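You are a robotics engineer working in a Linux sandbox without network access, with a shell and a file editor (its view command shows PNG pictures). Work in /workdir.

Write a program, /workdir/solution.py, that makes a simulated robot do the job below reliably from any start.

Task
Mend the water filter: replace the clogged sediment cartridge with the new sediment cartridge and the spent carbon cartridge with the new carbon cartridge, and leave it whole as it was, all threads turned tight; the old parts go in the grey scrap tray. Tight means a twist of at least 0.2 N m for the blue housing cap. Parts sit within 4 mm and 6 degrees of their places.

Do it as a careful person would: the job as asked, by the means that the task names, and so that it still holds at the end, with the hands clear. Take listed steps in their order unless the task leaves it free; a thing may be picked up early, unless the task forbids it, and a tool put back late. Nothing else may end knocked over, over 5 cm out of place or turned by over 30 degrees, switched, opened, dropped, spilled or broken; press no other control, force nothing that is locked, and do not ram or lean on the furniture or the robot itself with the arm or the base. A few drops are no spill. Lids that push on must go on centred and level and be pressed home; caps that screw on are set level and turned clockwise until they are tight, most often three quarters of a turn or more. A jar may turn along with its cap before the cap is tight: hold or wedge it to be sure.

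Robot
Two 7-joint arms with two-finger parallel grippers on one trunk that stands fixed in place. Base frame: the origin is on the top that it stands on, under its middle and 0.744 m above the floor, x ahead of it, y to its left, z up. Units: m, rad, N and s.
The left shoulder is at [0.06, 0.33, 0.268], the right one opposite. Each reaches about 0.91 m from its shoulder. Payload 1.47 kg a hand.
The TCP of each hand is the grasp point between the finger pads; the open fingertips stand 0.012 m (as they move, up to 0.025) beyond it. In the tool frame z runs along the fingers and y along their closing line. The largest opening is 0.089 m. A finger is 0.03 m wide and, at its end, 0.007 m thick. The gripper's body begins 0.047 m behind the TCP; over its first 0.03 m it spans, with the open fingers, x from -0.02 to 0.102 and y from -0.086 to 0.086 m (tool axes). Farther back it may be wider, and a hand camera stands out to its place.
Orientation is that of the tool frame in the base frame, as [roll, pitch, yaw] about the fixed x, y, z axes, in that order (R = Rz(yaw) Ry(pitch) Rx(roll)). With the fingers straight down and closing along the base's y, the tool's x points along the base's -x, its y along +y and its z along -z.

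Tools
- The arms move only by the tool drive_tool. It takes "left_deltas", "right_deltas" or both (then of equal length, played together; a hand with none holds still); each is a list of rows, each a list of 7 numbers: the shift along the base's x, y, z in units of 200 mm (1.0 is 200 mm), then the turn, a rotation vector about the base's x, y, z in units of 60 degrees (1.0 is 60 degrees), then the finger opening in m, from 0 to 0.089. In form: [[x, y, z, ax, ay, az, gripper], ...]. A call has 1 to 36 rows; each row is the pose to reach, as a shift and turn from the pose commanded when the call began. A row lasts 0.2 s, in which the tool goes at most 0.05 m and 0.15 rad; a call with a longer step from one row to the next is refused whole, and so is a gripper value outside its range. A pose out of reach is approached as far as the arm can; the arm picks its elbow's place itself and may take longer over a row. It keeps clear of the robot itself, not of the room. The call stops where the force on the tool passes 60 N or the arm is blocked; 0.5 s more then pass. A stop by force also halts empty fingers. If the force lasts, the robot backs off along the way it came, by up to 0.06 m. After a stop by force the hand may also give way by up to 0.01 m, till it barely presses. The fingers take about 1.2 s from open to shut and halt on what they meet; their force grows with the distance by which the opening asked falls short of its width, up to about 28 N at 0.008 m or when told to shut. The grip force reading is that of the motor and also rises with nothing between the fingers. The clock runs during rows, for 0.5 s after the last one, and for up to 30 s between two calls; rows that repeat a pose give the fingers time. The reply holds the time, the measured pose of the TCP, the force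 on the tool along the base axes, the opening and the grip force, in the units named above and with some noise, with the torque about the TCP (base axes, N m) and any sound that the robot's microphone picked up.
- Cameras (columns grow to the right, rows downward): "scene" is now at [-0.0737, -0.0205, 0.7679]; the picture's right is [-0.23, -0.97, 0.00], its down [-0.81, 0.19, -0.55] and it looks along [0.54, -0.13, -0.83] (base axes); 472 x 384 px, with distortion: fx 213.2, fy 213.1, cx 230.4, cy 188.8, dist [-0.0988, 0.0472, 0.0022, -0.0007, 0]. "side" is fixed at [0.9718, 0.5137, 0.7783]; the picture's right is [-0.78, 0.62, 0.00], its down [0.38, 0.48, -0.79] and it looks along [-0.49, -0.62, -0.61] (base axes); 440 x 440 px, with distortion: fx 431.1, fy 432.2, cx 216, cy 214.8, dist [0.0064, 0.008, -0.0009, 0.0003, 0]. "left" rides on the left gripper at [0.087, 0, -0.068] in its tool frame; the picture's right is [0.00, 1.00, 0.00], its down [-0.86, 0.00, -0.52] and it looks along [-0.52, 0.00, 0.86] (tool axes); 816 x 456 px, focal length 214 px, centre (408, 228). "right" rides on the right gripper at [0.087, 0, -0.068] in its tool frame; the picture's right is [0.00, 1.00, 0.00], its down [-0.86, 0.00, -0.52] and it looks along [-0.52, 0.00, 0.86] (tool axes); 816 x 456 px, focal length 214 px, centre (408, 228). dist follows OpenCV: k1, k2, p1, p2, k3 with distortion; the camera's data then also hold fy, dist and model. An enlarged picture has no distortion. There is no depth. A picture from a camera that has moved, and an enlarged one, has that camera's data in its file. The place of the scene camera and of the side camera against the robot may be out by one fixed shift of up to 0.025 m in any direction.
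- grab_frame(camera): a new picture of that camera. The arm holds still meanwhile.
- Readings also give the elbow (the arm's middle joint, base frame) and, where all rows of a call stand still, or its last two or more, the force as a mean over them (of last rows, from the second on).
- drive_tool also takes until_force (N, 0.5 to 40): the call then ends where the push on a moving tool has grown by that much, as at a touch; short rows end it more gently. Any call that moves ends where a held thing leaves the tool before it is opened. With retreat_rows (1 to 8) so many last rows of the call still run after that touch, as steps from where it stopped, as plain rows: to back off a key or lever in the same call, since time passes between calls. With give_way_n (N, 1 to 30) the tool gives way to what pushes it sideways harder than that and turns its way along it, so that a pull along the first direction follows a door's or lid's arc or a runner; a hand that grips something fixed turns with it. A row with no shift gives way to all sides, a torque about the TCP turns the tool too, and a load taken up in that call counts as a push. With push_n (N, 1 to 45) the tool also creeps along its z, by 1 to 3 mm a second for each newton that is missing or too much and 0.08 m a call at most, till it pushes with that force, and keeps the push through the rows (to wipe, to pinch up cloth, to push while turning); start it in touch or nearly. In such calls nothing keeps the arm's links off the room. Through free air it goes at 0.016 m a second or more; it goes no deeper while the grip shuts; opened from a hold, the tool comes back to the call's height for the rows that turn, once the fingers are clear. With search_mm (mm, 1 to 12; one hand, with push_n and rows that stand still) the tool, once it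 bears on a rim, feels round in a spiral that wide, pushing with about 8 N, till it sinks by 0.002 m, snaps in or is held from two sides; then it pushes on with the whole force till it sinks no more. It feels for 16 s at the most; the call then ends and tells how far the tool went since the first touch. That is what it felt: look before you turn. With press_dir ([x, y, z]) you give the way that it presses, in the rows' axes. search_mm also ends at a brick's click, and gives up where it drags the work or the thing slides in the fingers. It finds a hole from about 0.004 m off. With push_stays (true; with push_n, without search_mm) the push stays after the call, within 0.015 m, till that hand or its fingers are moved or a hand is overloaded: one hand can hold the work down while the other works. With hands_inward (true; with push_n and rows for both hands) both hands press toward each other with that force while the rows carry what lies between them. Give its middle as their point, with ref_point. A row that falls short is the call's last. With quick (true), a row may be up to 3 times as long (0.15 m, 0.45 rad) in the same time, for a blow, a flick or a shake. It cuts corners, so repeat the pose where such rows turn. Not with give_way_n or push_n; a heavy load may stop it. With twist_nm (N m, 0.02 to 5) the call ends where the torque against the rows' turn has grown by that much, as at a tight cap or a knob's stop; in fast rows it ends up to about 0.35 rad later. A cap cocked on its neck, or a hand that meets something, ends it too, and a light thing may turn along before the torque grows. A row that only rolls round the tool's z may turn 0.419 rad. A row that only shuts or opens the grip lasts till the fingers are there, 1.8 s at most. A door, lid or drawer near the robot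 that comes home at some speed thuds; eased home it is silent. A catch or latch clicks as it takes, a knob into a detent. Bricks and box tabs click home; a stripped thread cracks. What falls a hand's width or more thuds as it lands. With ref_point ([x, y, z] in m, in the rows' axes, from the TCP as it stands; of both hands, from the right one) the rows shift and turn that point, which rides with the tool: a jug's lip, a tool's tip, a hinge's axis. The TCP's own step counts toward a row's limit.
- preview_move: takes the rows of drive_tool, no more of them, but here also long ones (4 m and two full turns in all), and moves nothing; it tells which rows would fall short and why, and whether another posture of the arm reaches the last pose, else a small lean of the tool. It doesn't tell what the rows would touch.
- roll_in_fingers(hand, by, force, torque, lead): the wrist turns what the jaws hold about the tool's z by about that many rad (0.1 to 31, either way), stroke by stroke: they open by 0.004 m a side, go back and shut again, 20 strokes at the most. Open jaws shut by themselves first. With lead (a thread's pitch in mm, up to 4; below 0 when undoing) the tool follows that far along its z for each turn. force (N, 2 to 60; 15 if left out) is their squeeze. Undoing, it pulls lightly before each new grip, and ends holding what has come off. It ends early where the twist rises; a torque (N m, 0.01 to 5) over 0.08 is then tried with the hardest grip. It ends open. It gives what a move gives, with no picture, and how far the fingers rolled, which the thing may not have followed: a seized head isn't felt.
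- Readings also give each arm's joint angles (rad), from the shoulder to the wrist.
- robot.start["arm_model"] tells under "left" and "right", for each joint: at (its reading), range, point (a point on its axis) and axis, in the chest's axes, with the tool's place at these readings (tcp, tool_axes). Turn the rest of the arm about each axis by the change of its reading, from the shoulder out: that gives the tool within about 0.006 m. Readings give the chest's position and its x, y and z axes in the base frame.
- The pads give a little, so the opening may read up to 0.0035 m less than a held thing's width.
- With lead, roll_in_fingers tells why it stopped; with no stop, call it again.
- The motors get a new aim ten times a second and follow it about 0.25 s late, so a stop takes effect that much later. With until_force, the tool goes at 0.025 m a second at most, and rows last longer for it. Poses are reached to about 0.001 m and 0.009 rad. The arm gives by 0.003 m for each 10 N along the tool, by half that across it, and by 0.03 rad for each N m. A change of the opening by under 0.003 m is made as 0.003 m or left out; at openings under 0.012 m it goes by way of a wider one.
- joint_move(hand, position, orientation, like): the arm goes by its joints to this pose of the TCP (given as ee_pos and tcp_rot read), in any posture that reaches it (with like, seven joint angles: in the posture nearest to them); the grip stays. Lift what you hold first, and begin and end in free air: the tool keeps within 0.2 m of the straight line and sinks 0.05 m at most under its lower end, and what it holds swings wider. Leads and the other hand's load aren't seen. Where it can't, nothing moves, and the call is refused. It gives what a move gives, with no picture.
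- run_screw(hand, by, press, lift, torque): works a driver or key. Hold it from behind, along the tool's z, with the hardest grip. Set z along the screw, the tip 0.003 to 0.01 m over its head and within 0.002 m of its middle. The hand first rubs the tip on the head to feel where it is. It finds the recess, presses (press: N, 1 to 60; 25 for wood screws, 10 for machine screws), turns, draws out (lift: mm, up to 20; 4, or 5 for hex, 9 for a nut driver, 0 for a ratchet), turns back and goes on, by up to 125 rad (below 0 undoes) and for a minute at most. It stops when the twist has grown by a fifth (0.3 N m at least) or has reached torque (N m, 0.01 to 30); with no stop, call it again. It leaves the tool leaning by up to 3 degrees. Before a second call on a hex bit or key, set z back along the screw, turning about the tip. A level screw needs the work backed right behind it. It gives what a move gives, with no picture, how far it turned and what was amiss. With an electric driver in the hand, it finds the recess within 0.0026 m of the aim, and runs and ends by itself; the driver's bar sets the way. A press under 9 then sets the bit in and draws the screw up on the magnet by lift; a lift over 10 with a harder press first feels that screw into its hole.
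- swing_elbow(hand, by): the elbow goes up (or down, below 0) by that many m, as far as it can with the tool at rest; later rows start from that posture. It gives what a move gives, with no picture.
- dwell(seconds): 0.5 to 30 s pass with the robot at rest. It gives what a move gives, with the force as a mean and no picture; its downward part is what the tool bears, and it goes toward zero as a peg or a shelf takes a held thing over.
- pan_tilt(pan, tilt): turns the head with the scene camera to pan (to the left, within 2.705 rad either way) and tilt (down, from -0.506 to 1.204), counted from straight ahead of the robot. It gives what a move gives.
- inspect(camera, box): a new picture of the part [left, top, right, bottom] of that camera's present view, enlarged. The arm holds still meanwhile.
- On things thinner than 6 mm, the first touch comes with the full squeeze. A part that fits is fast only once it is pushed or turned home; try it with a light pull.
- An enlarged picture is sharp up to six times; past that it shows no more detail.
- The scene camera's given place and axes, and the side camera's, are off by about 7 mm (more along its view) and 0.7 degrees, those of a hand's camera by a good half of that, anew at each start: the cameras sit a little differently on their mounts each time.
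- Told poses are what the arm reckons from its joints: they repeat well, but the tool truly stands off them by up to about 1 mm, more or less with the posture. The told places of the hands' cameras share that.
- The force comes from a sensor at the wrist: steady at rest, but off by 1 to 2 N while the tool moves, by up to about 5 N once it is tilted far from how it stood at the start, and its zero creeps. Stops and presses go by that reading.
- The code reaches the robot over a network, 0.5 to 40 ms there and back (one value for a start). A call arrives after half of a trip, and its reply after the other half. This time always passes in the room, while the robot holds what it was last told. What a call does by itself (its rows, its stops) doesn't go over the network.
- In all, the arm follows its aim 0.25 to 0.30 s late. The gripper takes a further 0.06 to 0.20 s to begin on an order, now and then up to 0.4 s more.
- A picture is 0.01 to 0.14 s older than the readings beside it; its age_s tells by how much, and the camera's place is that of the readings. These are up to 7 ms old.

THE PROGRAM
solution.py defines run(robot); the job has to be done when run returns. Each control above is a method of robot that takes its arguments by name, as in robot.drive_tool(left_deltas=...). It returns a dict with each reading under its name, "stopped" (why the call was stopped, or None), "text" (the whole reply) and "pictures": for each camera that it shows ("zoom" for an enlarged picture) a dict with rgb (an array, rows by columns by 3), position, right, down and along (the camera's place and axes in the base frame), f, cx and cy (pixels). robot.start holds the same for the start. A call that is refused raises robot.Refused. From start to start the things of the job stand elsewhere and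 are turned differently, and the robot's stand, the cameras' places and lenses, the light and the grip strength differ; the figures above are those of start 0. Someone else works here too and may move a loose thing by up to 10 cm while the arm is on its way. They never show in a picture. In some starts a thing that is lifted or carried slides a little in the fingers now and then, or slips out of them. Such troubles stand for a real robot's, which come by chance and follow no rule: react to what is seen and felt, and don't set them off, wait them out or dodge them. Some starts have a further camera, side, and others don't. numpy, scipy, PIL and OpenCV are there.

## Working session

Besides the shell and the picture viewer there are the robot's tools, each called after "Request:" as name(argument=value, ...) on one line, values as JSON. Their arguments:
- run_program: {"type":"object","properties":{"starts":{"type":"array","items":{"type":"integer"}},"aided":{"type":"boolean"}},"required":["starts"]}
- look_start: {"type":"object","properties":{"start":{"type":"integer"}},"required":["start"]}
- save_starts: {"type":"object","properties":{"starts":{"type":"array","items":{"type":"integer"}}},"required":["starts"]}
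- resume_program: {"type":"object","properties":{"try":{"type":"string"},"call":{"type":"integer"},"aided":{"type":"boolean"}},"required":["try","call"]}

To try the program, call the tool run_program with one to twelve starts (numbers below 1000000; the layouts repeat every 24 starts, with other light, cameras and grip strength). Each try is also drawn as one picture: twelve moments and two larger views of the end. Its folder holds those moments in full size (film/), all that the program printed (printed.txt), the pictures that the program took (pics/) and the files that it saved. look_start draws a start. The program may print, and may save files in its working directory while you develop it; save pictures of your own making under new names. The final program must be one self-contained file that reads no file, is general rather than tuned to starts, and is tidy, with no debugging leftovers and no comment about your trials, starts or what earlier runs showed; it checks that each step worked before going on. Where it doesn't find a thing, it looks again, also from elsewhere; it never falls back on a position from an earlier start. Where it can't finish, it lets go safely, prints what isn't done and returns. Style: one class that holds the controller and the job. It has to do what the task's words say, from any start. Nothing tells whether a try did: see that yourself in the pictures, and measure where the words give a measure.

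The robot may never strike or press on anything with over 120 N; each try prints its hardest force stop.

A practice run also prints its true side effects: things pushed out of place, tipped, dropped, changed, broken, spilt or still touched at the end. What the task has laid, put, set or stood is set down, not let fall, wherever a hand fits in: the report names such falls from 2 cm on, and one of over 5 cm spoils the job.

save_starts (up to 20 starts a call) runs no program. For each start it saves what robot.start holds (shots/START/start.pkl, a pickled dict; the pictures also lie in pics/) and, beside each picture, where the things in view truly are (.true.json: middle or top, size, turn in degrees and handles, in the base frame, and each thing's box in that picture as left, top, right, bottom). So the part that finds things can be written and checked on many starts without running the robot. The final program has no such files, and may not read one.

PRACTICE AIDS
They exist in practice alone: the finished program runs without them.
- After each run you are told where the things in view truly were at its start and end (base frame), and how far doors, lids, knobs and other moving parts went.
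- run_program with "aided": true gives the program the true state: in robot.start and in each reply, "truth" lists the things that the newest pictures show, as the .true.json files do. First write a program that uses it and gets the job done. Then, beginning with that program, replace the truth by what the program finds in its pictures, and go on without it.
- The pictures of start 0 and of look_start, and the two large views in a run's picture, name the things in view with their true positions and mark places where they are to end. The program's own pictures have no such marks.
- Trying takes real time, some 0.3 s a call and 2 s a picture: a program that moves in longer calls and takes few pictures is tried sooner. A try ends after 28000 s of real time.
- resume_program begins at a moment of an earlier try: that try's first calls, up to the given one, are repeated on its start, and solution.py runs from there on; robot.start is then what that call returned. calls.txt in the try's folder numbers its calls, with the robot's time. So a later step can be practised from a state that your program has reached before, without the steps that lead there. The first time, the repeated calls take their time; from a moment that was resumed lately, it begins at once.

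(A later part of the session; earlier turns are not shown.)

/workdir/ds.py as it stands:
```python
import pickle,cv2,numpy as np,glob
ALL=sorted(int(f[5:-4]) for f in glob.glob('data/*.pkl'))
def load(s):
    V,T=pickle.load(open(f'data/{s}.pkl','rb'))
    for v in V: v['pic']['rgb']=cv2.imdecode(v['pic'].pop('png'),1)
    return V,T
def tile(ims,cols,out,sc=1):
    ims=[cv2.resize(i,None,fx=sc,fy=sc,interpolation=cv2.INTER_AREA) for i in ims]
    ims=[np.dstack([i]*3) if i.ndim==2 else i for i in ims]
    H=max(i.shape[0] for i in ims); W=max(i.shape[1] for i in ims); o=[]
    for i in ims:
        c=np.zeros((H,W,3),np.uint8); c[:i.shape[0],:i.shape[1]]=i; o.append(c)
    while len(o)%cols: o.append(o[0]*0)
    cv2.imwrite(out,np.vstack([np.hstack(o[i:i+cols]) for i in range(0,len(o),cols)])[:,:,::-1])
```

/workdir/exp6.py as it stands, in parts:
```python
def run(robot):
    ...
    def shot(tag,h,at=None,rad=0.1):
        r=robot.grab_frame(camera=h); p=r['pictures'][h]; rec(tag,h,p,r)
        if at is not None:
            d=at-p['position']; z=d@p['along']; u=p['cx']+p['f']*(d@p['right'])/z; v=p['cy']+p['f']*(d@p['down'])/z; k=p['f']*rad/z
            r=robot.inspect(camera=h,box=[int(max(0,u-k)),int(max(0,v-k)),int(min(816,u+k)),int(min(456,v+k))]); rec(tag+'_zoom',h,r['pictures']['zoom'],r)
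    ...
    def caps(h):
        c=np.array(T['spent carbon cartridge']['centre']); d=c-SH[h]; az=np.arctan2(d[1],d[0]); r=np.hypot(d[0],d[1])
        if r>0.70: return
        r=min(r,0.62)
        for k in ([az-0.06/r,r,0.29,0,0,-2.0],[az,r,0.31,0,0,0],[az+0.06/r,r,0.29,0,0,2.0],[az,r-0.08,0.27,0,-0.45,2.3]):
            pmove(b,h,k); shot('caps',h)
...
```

View /workdir/v/a.png

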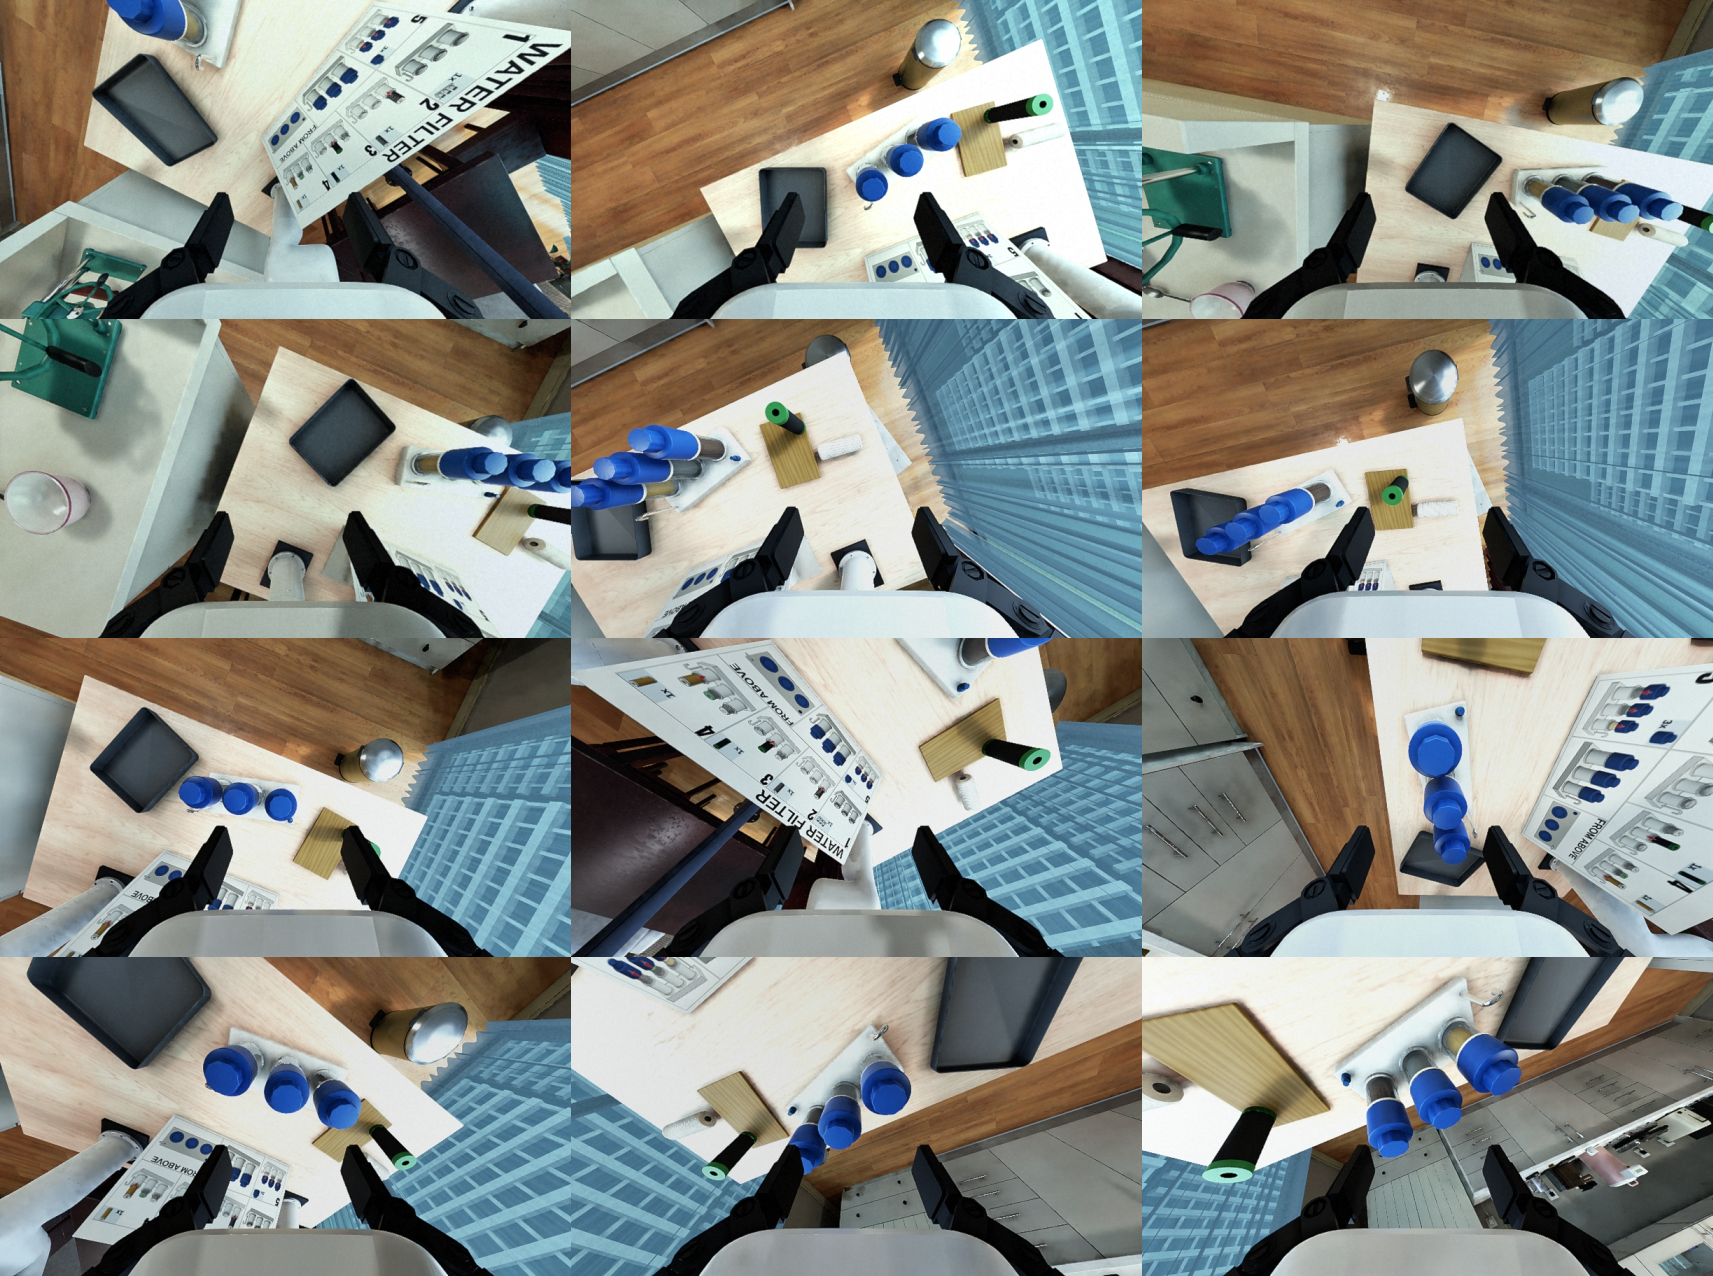

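View /workdir/v/b.png

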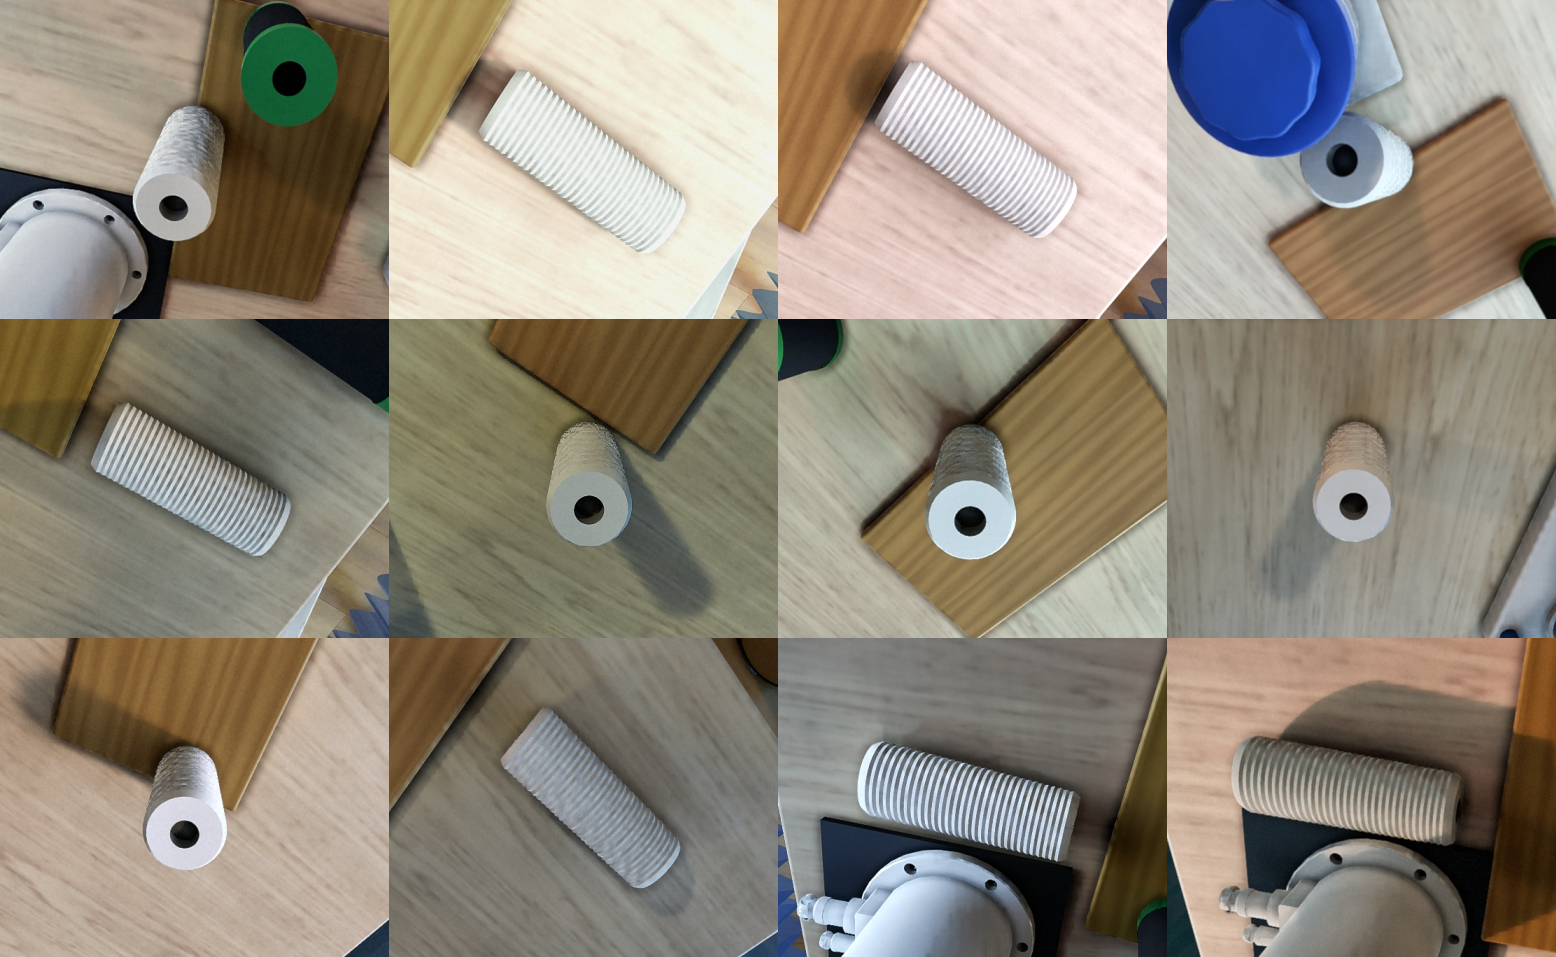

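```bash
cd /workdir; mkdir -p src; cat > src/00_head.py <<'E'
"""Replaces the sediment and carbon cartridges of a three stage water filter.

The hand cameras find the parts by matching the outlines of turned shapes in several views.
Grasps and paths are chosen against a model of what stands on the table, and each step is
checked by sight or touch before the next one begins.
"""
import itertools
from types import SimpleNamespace

import cv2
import numpy as np
from scipy.optimize import least_squares
from scipy.spatial.transform import Rotation

# The robot (m, rad).
SHOULDER = {"left": np.array([0.06, 0.33, 0.268]), "right": np.array([0.06, -0.33, 0.268])}
OTHER = {"left": "right", "right": "left"}
UPPER_ARM, FOREARM = 0.298, 0.351
WRIST_BACK, WRIST_ASIDE = 0.247, 0.076
WIDEST = 0.089
UP = np.array([0.0, 0.0, 1.0])
FINGERS_DOWN = np.diag([1.0, -1.0, -1.0])

# The parts' proportions (m); all are multiplied by the scale measured on the filter.
LENGTH, RADIUS, BORE = 0.120, 0.0221, 0.0074
CAP_HEIGHT, CAP_RADIUS = 0.068, 0.0326
KNOB_HEIGHT, KNOB_RADIUS = 0.018, 0.0205
SPACING = 0.0843
SEAT_HEIGHT, RIM_HEIGHT, CAP_MIDDLE = 0.031, 0.122, 0.145
THREAD_PITCH, THREAD_ANGLE = 0.004, 11.0

# The table map: its corner, cell size and cell counts along x and y.
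MAP_CORNER, MAP_CELL, MAP_SHAPE = np.array([-0.1, -0.8]), 0.004, (290, 400)


def unit(v):
    return v / np.maximum(np.linalg.norm(v, axis=-1, keepdims=True), 1e-9)


def turn(rotvec):
    return Rotation.from_rotvec(rotvec).as_matrix()


def rotvec(matrix):
    return Rotation.from_matrix(matrix).as_rotvec()


def heading(angle):
    return np.array([np.cos(angle), np.sin(angle), 0.0])


def fingertip(width):
    """How far the fingertips stand beyond the TCP; they swing out as the jaws close."""
    return np.sqrt(0.055 ** 2 - ((width - 0.018) / 2) ** 2) - 0.030


def hand_boxes(width):
    """The hand as boxes (x, y and z ranges in tool axes): first the jaws, then the body."""
    tip, gap = fingertip(width), width / 2
    jaw = [((-0.015, 0.015), (gap, gap + 0.008), (tip - 0.02, tip)),
           ((-0.015, 0.015), (gap, gap + 0.014), (tip - 0.045, tip - 0.02)),
           ((-0.015, 0.015), (gap, gap + 0.028), (tip - 0.056, tip - 0.045)),
           ((-0.016, 0.016), (0.0, gap + 0.041), (-0.08, tip - 0.056))]
    return jaw + [(x, (-y[1], -y[0]), z) for x, y, z in jaw] + [
        ((-0.022, 0.04), (-0.05, 0.05), (-0.077, -0.047)),
        ((-0.04, 0.04), (-0.055, 0.055), (-0.14, -0.077)),
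        ((0.04, 0.112), (-0.024, 0.024), (-0.12, -0.05)),
        ((-0.042, 0.042), (-0.042, 0.042), (-0.28, -0.14))]


def shape_points(kind):
    """Sample points of a part's outline and colours, one column each.

    The rows are: height on the axis, radius, place on the arc (-1 to 1), whether it is the
    far arc, the end that must face the camera (or 0), and the index of its cue in CUES.
    """
    rows = []

    def arc(height, radius, count, far=0, face=0, cue="ring"):
        for place in np.linspace(-1, 1, 2 * count + 1)[1::2]:
            rows.append((height, radius, place, far, face, CUES.index(cue)))

    def sides(heights, radius):
        rows.extend((h, radius, place, 0, 0, CUES.index("side")) for h in heights for place in (-1, 1))

    if kind == "cap":
        top = CAP_HEIGHT / 2
        shoulder = top - KNOB_HEIGHT
        for height, radius, face in ((-top, CAP_RADIUS, -1), (shoulder - 0.001, CAP_RADIUS, 1),
                                     (top - 0.001, KNOB_RADIUS, 1)):
            arc(height, radius, 9)
            arc(height, radius, 9, 1, face)
        sides(np.linspace(-top + 0.005, shoulder - 0.005, 5), CAP_RADIUS)
        sides([top - 0.005, top - 0.011], KNOB_RADIUS)
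        for height in (-0.026, -0.008, 0.01):
            arc(height, CAP_RADIUS, 3, cue="blue")
        arc(top, 0.012, 3, 1, 1, "blue")
        arc(0.0, 0.001, 1, cue="blue")
        return np.array(rows, np.float32).T

    body, ends, chamfer = LOOKS[kind]
    for end in (-1, 1):
        height = end * LENGTH / 2
        arc(height, RADIUS - chamfer, 4)
        arc(height, RADIUS - chamfer, 4, 1, end)
        for far in (0, 1):
            arc(height, BORE, 3, far, end)
            arc(height, 0.014, 2, far, end, ends)
            arc(height, 0.002, 1, far, end, "hollow")
        arc(height - end * 0.006, RADIUS, 2, cue=ends)
    sides(np.linspace(-0.05, 0.05, 6), RADIUS - 0.0005)
    for height in (-0.035, 0.0, 0.035):
        arc(height, RADIUS, 2, cue=body)
    return np.array(rows, np.float32).T


E
python3 - <<'E'
s=open('/workdir/src/00_head.py').read()
s=s.replace('''
# The table map''','''
# How the cartridges look: the colour of the body, that of the ends, and the ends' chamfer.
LOOKS = {"new sediment cartridge": ("white", "white", 0.002),
         "new carbon cartridge": ("black", "green", 0.0),
         "clogged sediment cartridge": ("brown", "brown", 0.002),
         "spent carbon cartridge": ("grey", "green", 0.0)}
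CUES = ["ring", "side", "blue", "green", "black", "white", "brown", "grey", "hollow"]

# The table map''')
open('/workdir/src/00_head.py','w').write(s)
E
cat > src/30_vision.py <<'E'
    # ------------------------------------------------------------------ pictures

    def view_of(self, hand, picture):
        """A hand camera's picture with its geometry and the maps that shapes are matched on."""
        tcp, tool = self.measured(hand)
        view = SimpleNamespace(
            hand=hand, tool=tool, eye=np.array(picture["position"], float), f=float(picture["f"]),
            axes=np.column_stack([picture[k] for k in ("right", "down", "along")]),
            middle=np.array([picture["cx"], picture["cy"]], np.float32),
            rgb=cv2.GaussianBlur(np.asarray(picture["rgb"], np.float32), (0, 0), 0.7))
        view.free = np.ones(view.rgb.shape[:2], np.uint8)
        for box in hand_boxes(self.reading[hand + "_width"])[:9]:
            grown = [(low - 0.004, high + 0.004) for low, high in box]
            pixels, _ = self.project(view, tcp + np.array(list(itertools.product(*grown))) @ tool.T)
            cv2.fillConvexPoly(view.free, cv2.convexHull(np.clip(pixels, -9999, 9999).astype(np.int32)), 0)
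        view.colours = self.colour_maps(view)
        view.grain = {}
        return view

    def colour_maps(self, view):
        """For each colour cue, how well each pixel fits it, from 0 to 1."""
        red, green, blue = cv2.split(view.rgb)
        light = (red + green + blue) / 3
        bright = np.percentile(light[::4, ::4], 85)
        level = light / bright
        spread = (view.rgb.max(axis=2) - view.rgb.min(axis=2)) / (light + 20)
        size = int(view.f / 10) | 1
        around = cv2.dilate(cv2.blur(light, (3, 3)), np.ones((size, size), np.uint8))

        def ramp(value, zero, one):
            return np.clip((value - zero) / (one - zero), 0, 1)

        maps = {"blue": ramp((blue - np.maximum(red, green)) / (blue + 15), 0.15, 0.4),
                "green": ramp((green - np.maximum(red, blue)) / (green + 15), 0.08, 0.22),
                "black": ramp(level, 0.45, 0.25),
                "white": ramp(level, 0.25, 0.5) * ramp(spread, 0.6, 0.35),
                "brown": ramp((red - green) / (red + 15), 0.15, 0.3) * ramp(level, 0.9, 0.65),
                "grey": ramp(level, 0.85, 0.6) * ramp(spread, 0.5, 0.25),
                "hollow": ramp(light / (around + 5), 0.8, 0.5)}
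        return np.stack([maps[cue] for cue in CUES[2:]])

    def grain_map(self, view, blur):
        """The direction of the edges near each pixel, as a doubled angle scaled by their clarity."""
        if blur not in view.grain:
            image = np.log(cv2.GaussianBlur(view.rgb, (0, 0), 0.5 * blur) + 20)
            image += 1.5 * (image - image.mean(axis=2, keepdims=True))
            gx, gy = (cv2.Sobel(image, cv2.CV_32F, *order) * (1 + 0.5 * blur) / 8 for order in ((1, 0), (0, 1)))
            xx, yy, xy = (cv2.GaussianBlur(a.sum(axis=2), (0, 0), blur) for a in (gx * gx, gy * gy, gx * gy))
            view.grain[blur] = np.stack([yy - xx, -2 * xy]) / (xx + yy + 0.003)
        return view.grain[blur]

    def camera(self, view):
        """A view's eye point and axes, corrected for how its camera sits on the hand."""
        mount = self.mount[view.hand]
        return view.eye + view.tool @ mount[:3], turn(view.tool @ mount[3:]) @ view.axes

    def project(self, view, points):
        """The points' pixels, and which of them lie in the picture and clear of the hand."""
        eye, axes = (a.astype(points.dtype) for a in self.camera(view))
        local = ((points - eye).reshape(-1, 3) @ axes).reshape(points.shape)
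        pixels = local[..., :2] * (view.f / np.maximum(local[..., 2:], 0.003)) + view.middle
        rows, columns = self.cells(view, pixels)
        inside = (np.abs(pixels[..., 0] - columns) < 1) & (np.abs(pixels[..., 1] - rows) < 1)
        return pixels, inside & (local[..., 2] > 0.02) & (view.free[rows, columns] > 0)

    @staticmethod
    def cells(view, pixels):
        height, width = view.free.shape
        return (np.clip(pixels[..., 1] + 0.5, 0, height - 1).astype(np.int32),
                np.clip(pixels[..., 0] + 0.5, 0, width - 1).astype(np.int32))

    # ------------------------------------------------------------------ matching shapes

    def outline(self, view, kind, centres, axes):
        """A shape's sample points at many poses: their pixels, outward normals and visibility."""
        height, radius, place, far, face, cue = self.shapes[kind]
        height, radius = height * self.scale, radius * self.scale
        to_eye = self.camera(view)[0].astype(centres.dtype) - centres
        above = np.sum(to_eye * axes, axis=1, keepdims=True)
        aside = to_eye - above * axes
        away = np.linalg.norm(aside, axis=1, keepdims=True) + 1e-6
        front = aside / away
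        limb = np.arccos(np.minimum(radius / away, 1))
        angle = far * np.pi + place * (limb + far * (np.pi - 2 * limb))
        cos, sin = np.cos(angle)[..., None], np.sin(angle)[..., None]
        front, across, axes = front[:, None], np.cross(axes, front)[:, None], axes[:, None]
        outward = cos * front + sin * across
        tangent = np.where((cue == 1)[:, None], axes, cos * across - sin * front)
        points = centres[:, None] + height[:, None] * axes + radius[:, None] * outward
        pixels, seen = self.project(view, points)
        seen &= np.where(face == 0, away > radius, face * (above - height) > 0.2 * away)
        eye, frame = (a.astype(centres.dtype) for a in self.camera(view))
        normal = np.cross(points - eye, tangent)
        normal *= np.sign(np.sum(normal * outward, axis=2, keepdims=True))
        return pixels, unit((normal.reshape(-1, 3) @ frame[:, :2]).reshape(pixels.shape)), seen

    def match(self, views, kind, centres, axes, slack):
        """How well a shape fits the views at each pose (about 0 to 1), to within slack metres."""
        cue = self.shapes[kind][5].astype(int)
        edge = cue < 2
        total, weights = np.zeros(len(centres)), np.full(len(centres), 2.0)
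        centres, axes = centres.astype(np.float32), axes.astype(np.float32)
        for view in views:
            shown = np.flatnonzero(self.project(view, centres)[1] | (len(centres) < 500))
            if not len(shown):
                continue
            distance = np.linalg.norm(centres - view.eye, axis=1)
            blur = 0.5 * slack * view.f / np.percentile(distance[shown], 25)
            grain = self.grain_map(view, float(1.5 ** max(0, round(np.log(blur) / np.log(1.5)))))
            for part in np.array_split(shown, 1 + len(shown) // 2000):
                pixels, normals, seen = self.outline(view, kind, centres[part], axes[part])
                rows, columns = self.cells(view, pixels)
                nx, ny = normals[:, edge, 0], normals[:, edge, 1]
                cos, sin = grain[:, rows[:, edge], columns[:, edge]]
                along = (cos * (ny * ny - nx * nx) - sin * 2 * nx * ny) * seen[:, edge]
                tint = view.colours[cue[~edge] - 2, rows[:, ~edge], columns[:, ~edge]] * seen[:, ~edge]
                along = along.sum(axis=1) / (seen[:, edge].sum(axis=1) + 1)
                tint = tint.sum(axis=1) / (seen[:, ~edge].sum(axis=1) + 0.1)
                weight = np.minimum(seen.mean(axis=1) * 2.2, 1) ** 2 / distance[part] ** 2
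                total[part] += weight * (0.8 * along + 0.2) * tint ** 2
                weights[part] += weight
        return total / weights

    def edges(self, view, kind, centre, axis, span):
        """The strongest edge within span metres of each outline point: pixels, normals, weights."""
        pixels, normals, seen = (a[0] for a in self.outline(view, kind, centre[None], axis[None]))
        reach = max(2.0, span * view.f / np.linalg.norm(centre - view.eye))
        steps = np.arange(-np.ceil(reach) - 1, np.ceil(reach) + 1.1, 0.5)
        lines = pixels[:, None] + steps[:, None] * normals[:, None]
        sideways = (normals[:, ::-1] * [1, -1])[:, None]
        profile = np.mean([cv2.remap(view.rgb, (lines + k * sideways).astype(np.float32), None, cv2.INTER_LINEAR,
                                     borderMode=cv2.BORDER_REPLICATE) for k in (-1, 0, 1)], axis=0)
        slope = profile[:, 2:] - profile[:, :-2]
        strength = np.linalg.norm(slope, axis=2)
        if kind == "cap":
            blue = (profile[..., 2] - profile[..., :2].max(axis=2)) / (profile[..., 2] + 15)
            strength *= blue[:, :-2] - blue[:, 2:] > 0.025
        steps = steps[1:-1]
        best = np.argmax((strength * np.exp(-(steps / reach) ** 2))[:, 1:-1], axis=1) + 1
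        before, peak, after = (strength[np.arange(len(best)), best + k] for k in (-1, 0, 1))
        offset = steps[best] + np.clip(0.25 * (after - before) / np.maximum(2 * peak - before - after, 0.01), -1, 1)
        weights = seen * (self.shapes[kind][5] < 2) * peak / (peak + 8)
        return pixels + offset[:, None] * normals, normals, weights

    def fit(self, views, model, guess, sigma, spans):
        """Least squares fit of outlines to edges. model(values) lists (kind, centre, axis).

        Returns the values and the mean weight of the outline points that lie on an edge.
        """
        def misses(offsets):
            parts = model(guess + offsets * sigma)
            return np.concatenate([
                np.sum((self.outline(view, kind, centre[None], axis[None])[0][0] - pixels) * normals, axis=1)
                for (view, (kind, centre, axis)), (pixels, normals, _) in zip(itertools.product(views, parts), found)])

        offsets = np.zeros(len(guess))
        for span in spans:
            found = [self.edges(view, *part, span)
                     for view, part in itertools.product(views, model(guess + offsets * sigma))]
            weights = np.concatenate([f[2] for f in found])
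            soft = max(0.7, 300 * span)

            def residuals(offsets):
                miss = misses(offsets)
                return np.concatenate([weights * miss / (1 + (miss / soft) ** 2) ** 0.4, 0.5 * offsets])

            offsets = least_squares(residuals, offsets, method="lm", max_nfev=5 * (len(guess) + 1)).x
        return guess + offsets * sigma, np.mean(weights * (np.abs(misses(offsets)) < 1.0))

E
cat > t1.py <<'E'
import time,sys
from ds import *
src=open('src/00_head.py').read()+'''
class M:
    def __init__(self):
        self.mount={h:np.zeros(6) for h in SHOULDER}; self.scale=1.03
        self.shapes={k:shape_points(k) for k in ['cap',*LOOKS]}
    def measured(self,h): return np.array(self.reading[h+'_ee_pos']),Rotation.from_euler('xyz',self.reading[h+'_tcp_rot']).as_matrix()
'''+open('src/30_vision.py').read()
exec(src)
def views(m,V,tag,hand=None):
    o=[]
    for v in V:
        if v['tag']==tag and hand in(None,v['hand']):
            m.reading=v['state']; o.append(m.view_of(v['hand'],v['pic']))
    return o
def draw(m,v,parts,z=1):
    im=np.clip(v.rgb*(0.6+0.4*v.free[...,None]),0,255).astype(np.uint8); im=cv2.resize(im,None,fx=z,fy=z,interpolation=cv2.INTER_CUBIC)
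    for k,c,a in parts:
        p,n,s=m.outline(v,k,c[None],a[None])
        for q,ok,cue in zip(p[0],s[0],m.shapes[k][5]):
            if ok and cue<2: cv2.circle(im,(int(round((q[0]+.5)*z-.5)),int(round((q[1]+.5)*z-.5))),1,(255,0,0),-1)
    return im
def calib(m,vs,h,c0,yaw,fitshape=False):
    def model(x):
        m.scale=float(x[4]); m.mount[h]=x[7:13]
        if fitshape:
            globals().update(CAP_HEIGHT=x[13],CAP_RADIUS=x[14],KNOB_HEIGHT=x[15],KNOB_RADIUS=x[16]); m.shapes['cap']=shape_points('cap')
        return [('cap',x[:3]+heading(x[3])*(i-1)*SPACING*x[4]+UP*dz,UP) for i,dz in enumerate((x[5],x[6],0))]
    g=np.r_[c0,yaw,m.scale,0,0,m.mount[h]]; sg=np.r_[.02,.02,.01,.1,.05,.003,.003,[.004]*3,[.008]*3]
    if fitshape: g=np.r_[g,0.068,0.0326,0.018,0.0205]; sg=np.r_[sg,[.005]*4]
    x,q=m.fit(vs,model,g,sg,[.012,.008,.004,.002,.002]); return x,q,model(x)
if __name__=='__main__':
  exec(src.replace('return np.array(rows, np.float32).T','return np.array(rows).T'))
  for s in ALL:
    V,T=load(s); m=M()
    for h in('left','right'):
        vs=views(m,V,'caps',h)
        if not vs: continue
        cs=[np.array(T[k]['centre']) for k in('clogged sediment cartridge','spent carbon cartridge','resin cartridge')]
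        c=np.mean(cs,0); d=cs[2]-cs[0]; yaw=np.arctan2(d[1],d[0]); sc=T['three stage water filter']['size'][0]/0.271
        tz=[t['centre'][2] for t in V[0]['truth'] if 'cap' in t['name']]
        t=time.time(); m.scale=1.03
        x,q,parts=calib(m,vs,h,np.r_[c[:2]+0.004,0.145],yaw+0.02,len(sys.argv)>1)
        print(s,h[0],'err',np.round((x[:3]-np.r_[c[:2],tz[2]])*1000,1),'yaw %.1f'%np.degrees(x[3]-yaw),'sc %.3f'%(x[4]/sc),np.round((x[5:7]-np.array(tz[:2])+tz[2])*1e3,1),'m',np.round(x[7:13]*1000,1),'q %.2f t %.1f'%(q,time.time()-t),np.round(x[13:]*1e3,1))
E
python3 t1.py shape
```

```text
0 l err [ 0.8  1.1 -0.4] yaw -0.0 sc 1.000 [ 0.1 -0. ] m [ 0.5 -1.  -4.8 -9.1 -1.8 -1.3] q 0.37 t 4.2 [68.6 32.3 21.7 20.1]
0 r err [ -0.2  -0.2 -10.7] yaw -0.5 sc 1.001 [0.9 0.1] m [-0.6  5.2 -0.5 -3.5  7.8 -5. ] q 0.41 t 3.5 [46.7 32.2  0.1 32.3]
1 l err [  0.1   0.4 -12.2] yaw -0.0 sc 1.004 [-1.5 -1.3] m [ 5.3  0.4 -4.8  4.7  5.2  1.8] q 0.45 t 3.3 [47.7 32.3 -0.  32.4]
1 r err [ -0.4  -0.1 -12.2] yaw 0.1 sc 1.001 [-1.  -1.6] m [ 0.9  0.6 -7.   4.9 13.4 -2. ] q 0.45 t 3.4 [48.3 32.3  0.  32.4]
2 l err [ 0.2 -0.1  0.6] yaw 0.1 sc 1.007 [-0.2 -0.5] m [-3.8 -1.1  1.2  1.2 -0.9  1.9] q 0.34 t 2.6 [69.2 32.2 22.8 20. ]
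2 r err [ 0.1  0.  -0.4] yaw 0.0 sc 0.999 [ 0.1 -0.4] m [-4.1 -0.3  5.5  1.9 -3.3  6.4] q 0.37 t 3.3 [69.3 32.2 22.3 19.9]
3 l err [  0.2   1.1 -11.9] yaw 0.5 sc 1.003 [-1.5 -2. ] m [ 1.2 -0.4  2.3  6.7  4.4 -6.8] q 0.39 t 4.7 [48.1 32.1 -0.  32.2]
3 r err [  0.6   0.4 -11.4] yaw -0.0 sc 1.008 [-0.5 -1.2] m [ 2.3  0.7 -1.4  1.7 -2.6 11.3] q 0.36 t 2.6 [47.  32.  -0.1 32.1]
7 l err [  0.7  -0.4 -10.9] yaw 0.1 sc 0.998 [ 0.1 -0.4] m [ 0.4 -3.2 -1.  -4.4  2.6 -1.1] q 0.42 t 3.4 [47.7 32.2 -0.  32.2]
7 r err [  0.3   0.1 -11.1] yaw 0.3 sc 0.997 [ 0.1 -0.4] m [-1.2  2.6  1.8 -3.2  7.4 -5. ] q 0.44 t 3.0 [47.2 32.3  0.1 32.3]
10 l err [-0.7 -0.4  2.7] yaw -0.5 sc 1.006 [-1.4 -0.6] m [-3.2 -1.1  0.9  3.9 -8.6  8.8] q 0.30 t 3.3 [69.4 32.4 22.  19.7]
10 r err [-0.1  0.1 -0.4] yaw 0.1 sc 1.005 [-1.  -0.6] m [-1.5 -2.7 -4.  -5.7  0.8  1.4] q 0.37 t 2.5 [68.6 32.4 21.2 20.8]
11 l err [0.5 0.3 0.3] yaw 0.6 sc 1.005 [ 0.3 -0.1] m [  3.2   1.3  -3.5  -1.1  -5.  -11.9] q 0.35 t 2.9 [68.9 32.4 22.9 20. ]
11 r err [ 0.8  0.2 -0.5] yaw 0.3 sc 0.998 [ 0.3 -0.1] m [ 0.7  1.7  3.8 -2.9 -0.8 -0.9] q 0.37 t 2.6 [69.2 32.3 22.  19.8]
12 l err [-0.2  0.2  1.6] yaw -0.6 sc 1.001 [-0.1 -0.2] m [-1.5  0.7 -3.7 -4.4 -4.7  2.8] q 0.34 t 3.0 [67.7 32.  21.1 20.7]
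12 r err [  0.6   0.2 -11.7] yaw -0.1 sc 1.006 [-0.1  0. ] m [-1.3  2.7 -4.7 -6.4 -1.8 -5.3] q 0.41 t 2.9 [46.8 32.1 -0.  32.2]
14 l err [  0.8   0.5 -11.5] yaw 0.4 sc 1.011 [ 0.2 -0.1] m [ 3.7  0.  -4.3  0.2  5.3  6.1] q 0.41 t 4.0 [46.4 32.2  0.1 32.3]
14 r err [0.3 0.9 0.1] yaw 0.4 sc 1.000 [0.2 0.1] m [ 1.6  4.1  0.7 -9.2  1.  -5.5] q 0.37 t 2.4 [69.7 32.3 22.8 19.7]
19 l err [ 0.6  0.3 -8.6] yaw 0.1 sc 1.000 [-0.5 -0.2] m [-1.7  0.4 -2.8 -9.1  4.4 -3.7] q 0.39 t 4.2 [48.2 32.2  0.1 32.2]
23 r err [ 0.  -0.3 -2.2] yaw 0.0 sc 0.999 [-0.6  0. ] m [ 1.5  0.6  3.  -0.2 -0.3 -0.7] q 0.38 t 2.0 [70.  32.2 22.1 19.6]
63 r err [0.3 0.9 0.7] yaw 0.1 sc 1.007 [ 0.2 -0.1] m [-5.4  0.3  2.3 -6.   0.7 -2.5] q 0.34 t 3.7 [68.2 32.1 21.3 20.2]
```

```bash
cd /workdir; python3 - <<'E'
s=open('src/30_vision.py').read()
a=s.index('    def edges(self'); b=s.index('        reach = max(2.0')
s=s[:a]+'''    def blue_area(self, view, parts):
        """The pixels that the caps among the parts cover; no edge shows within them."""
        area = np.zeros(view.free.shape, np.uint8)
        radius = self.shapes["cap"][1]
        for kind, centre, axis in parts:
            if kind == "cap":
                sunk = centre - axis * KNOB_HEIGHT * self.scale
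                pixels = self.outline(view, kind, np.array([centre, sunk]), np.array([axis, axis]))[0]
                for corners in (pixels[0, radius > 0.03], pixels[:, radius < 0.03].reshape(-1, 2)):
                    cv2.fillConvexPoly(area, cv2.convexHull(np.clip(corners + 0.5, -9999, 9999).astype(np.int32)), 1)
        return area

    def edges(self, view, part, span, covered):
        """The strongest edge within span metres of each outline point: pixels, normals, weights."""
        kind, centre, axis = part
        pixels, normals, seen = (a[0] for a in self.outline(view, kind, centre[None], axis[None]))
        seen &= (self.shapes[kind][5] < 2) & (covered[self.cells(view, pixels + 2 * normals)] == 0)
'''+s[b:]
s=s.replace('''        weights = seen * (self.shapes[kind][5] < 2) * peak / (peak + 8)
        return pixels + offset[:, None] * normals, normals, weights
''','''        return pixels + offset[:, None] * normals, normals, seen * (peak + 0.01) / (peak + 8)
''')
s=s.replace('''            found = [self.edges(view, *part, span)
                     for view, part in itertools.product(views, model(guess + offsets * sigma))]
''','''            parts, found = model(guess + offsets * sigma), []
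            for view in views:
                covered = self.blue_area(view, parts)
                found += [self.edges(view, part, span, covered) for part in parts]
''')
s=s.replace("np.mean(weights * (np.abs(misses(offsets)) < 1.0))","weights @ (np.abs(misses(offsets)) < 1.0) / (np.count_nonzero(weights) + 5)")
open('src/30_vision.py','w').write(s)
E
sed -i 's/^KNOB_HEIGHT.*/KNOB_HEIGHT, KNOB_RADIUS = 0.021, 0.0202/; s/^CAP_HEIGHT.*/CAP_HEIGHT, CAP_RADIUS = 0.068, 0.0323/' src/00_head.py; sed -i 's/0.068,0.0326,0.018,0.0205\]; sg=np.r_\[sg,\[.005\]/0.068,0.0323,0.021,0.0202]; sg=np.r_[sg,[.0007]/' t1.py; python3 t1.py shape | cut -c1-40,75- | head -8; python3 t1.py
```

```text
0 l err [ 0.7  1.1 -0.2] yaw -0.1 sc 1.09.1 -1.6 -0.7] q 0.82 t 1.4 [68.  32.3 21.1 20.7]
0 r err [-0.2 -0.2  0.6] yaw -0.4 sc 1.03.9  3.6 -6.6] q 0.83 t 1.5 [67.8 32.2 21.  20.5]
1 l err [ 0.   0.4 -0. ] yaw 0.0 sc 1.00.   3.3  0.7] q 0.78 t 1.9 [69.  32.2 21.  20.6]
1 r err [-0.4 -0.1 -0.9] yaw 0.1 sc 1.00.4  7.7 -1.4] q 0.80 t 1.8 [69.  32.3 21.1 20.7]
2 l err [ 0.2 -0.2  0.2] yaw 0.2 sc 1.00.2  0.5  0.5] q 0.75 t 1.4 [68.6 32.2 21.2 20.7]
2 r err [ 0.1 -0.1 -0.9] yaw -0.0 sc 0.92.8 -1.7  7.3] q 0.78 t 2.1 [68.1 32.2 21.1 21.1]
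3 l err [ 0.2  1.1 -0.9] yaw 0.5 sc 1.00.8 -1.4 -7.8] q 0.72 t 2.1 [68.6 32.1 21.3 20.5]
3 r err [0.7 0.3 0. ] yaw -0.1 sc 1.008  -7.1 12.4] q 0.67 t 2.0 [68.2 32.  21.4 20.8]
0 l err [ 0.7  1.1 -0.4] yaw -0.0 sc 1.000 [ 0.1 -0. ] m [-0.1 -0.8 -5.1 -8.3  0.4 -0.7] q 0.82 t 1.0 []
0 r err [-0.3 -0.2  0.6] yaw -0.4 sc 1.002 [ 0.2 -0.2] m [ 0.3  5.  -0.9 -3.6  5.5 -6.5] q 0.84 t 1.2 []
1 l err [0.  0.4 0.4] yaw -0.0 sc 1.004 [-0.7 -0.5] m [ 6.  -0.4 -4.8  1.1  1.7  1.5] q 0.77 t 1.3 []
1 r err [-0.5 -0.2 -0.7] yaw 0.1 sc 1.001 [-0.8 -0.8] m [ 2.7  0.1 -5.3  2.8  5.1 -1.7] q 0.79 t 1.2 []
2 l err [ 0.2 -0.2 -0. ] yaw 0.2 sc 1.003 [-0.1 -1.1] m [-4.  -1.8  2.7  0.2 -2.  -0.9] q 0.75 t 1.2 []
2 r err [ 0.2 -0.2 -0.7] yaw -0.0 sc 1.000 [ 0.4 -0.2] m [-5.   0.4  4.8  4.4  1.   8. ] q 0.77 t 1.3 []
3 l err [ 0.3  1.1 -1.2] yaw 0.6 sc 1.000 [-0.8 -0.6] m [ 2.2 -1.3  4.4  4.  -0.6 -9.5] q 0.70 t 2.3 []
3 r err [0.8 0.2 0.3] yaw -0.0 sc 1.005 [-0.7 -1.1] m [ 3.1 -0.1 -0.2 -1.2 -6.5 11.4] q 0.70 t 1.6 []
7 l err [ 0.6 -0.6 -0.3] yaw 0.0 sc 0.999 [ 0.2 -0.2] m [ 0.8 -3.  -0.9 -4.5  1.2  1.1] q 0.79 t 1.1 []
7 r err [ 0.3 -0.  -0.2] yaw 0.1 sc 0.998 [ 0.2 -0.2] m [-0.1  2.7  1.8 -3.6  2.9 -2.8] q 0.81 t 1.2 []
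10 l err [-0.5 -0.4  2. ] yaw -0.4 sc 1.009 [-1.4 -0.6] m [-3.3 -0.7  0.7  5.8 -7.1  8.4] q 0.80 t 1.1 []
10 r err [-0.1  0.1 -0.2] yaw 0.1 sc 1.005 [-1.1 -0.7] m [-1.  -2.9 -3.3 -6.7 -1.5  2.7] q 0.80 t 1.0 []
11 l err [0.5 0.1 0.1] yaw 0.5 sc 1.006 [ 0.4 -0.1] m [  3.5   1.4  -3.4  -1.3  -6.4 -11.1] q 0.75 t 1.4 []
11 r err [ 0.7  0.1 -1.1] yaw 0.3 sc 0.998 [0.7 0.1] m [ 0.4  2.3  4.1 -0.4  0.3 -1.1] q 0.79 t 1.2 []
12 l err [-0.3  0.2  2.2] yaw -0.6 sc 0.997 [-0.4 -0.4] m [-1.8  0.6 -3.7 -5.  -3.9  3.1] q 0.75 t 1.1 []
12 r err [ 0.6  0.2 -1.1] yaw -0.2 sc 1.003 [ 0.1 -0.1] m [-1.7  3.3 -4.4 -4.6 -0.8 -3.8] q 0.80 t 1.0 []
14 l err [ 0.9  0.5 -0.8] yaw 0.5 sc 1.008 [0.7 0.2] m [ 3.6 -0.5 -3.8 -1.1  5.1  4.2] q 0.73 t 1.2 []
14 r err [ 0.4  0.6 -0.2] yaw 0.5 sc 0.999 [ 0.3 -0.3] m [  1.4   3.5   1.5 -10.9   0.5  -7.7] q 0.76 t 1.5 []
19 l err [0.6 0.1 1.5] yaw 0.0 sc 1.001 [-0.7 -0.6] m [ 0.3  0.9 -1.1 -7.3 -3.4 -2.4] q 0.72 t 1.2 []
23 r err [-0.2 -0.4 -1.7] yaw -0.0 sc 1.001 [-0.8 -0.1] m [ 1.3  0.8  2.1  1.   1.3 -0.7] q 0.77 t 1.0 []
63 r err [0.2 0.8 0.5] yaw 0.2 sc 1.007 [0.4 0. ] m [-5.7  0.6  2.  -4.1  2.8 -3.2] q 0.78 t 1.4 []
```

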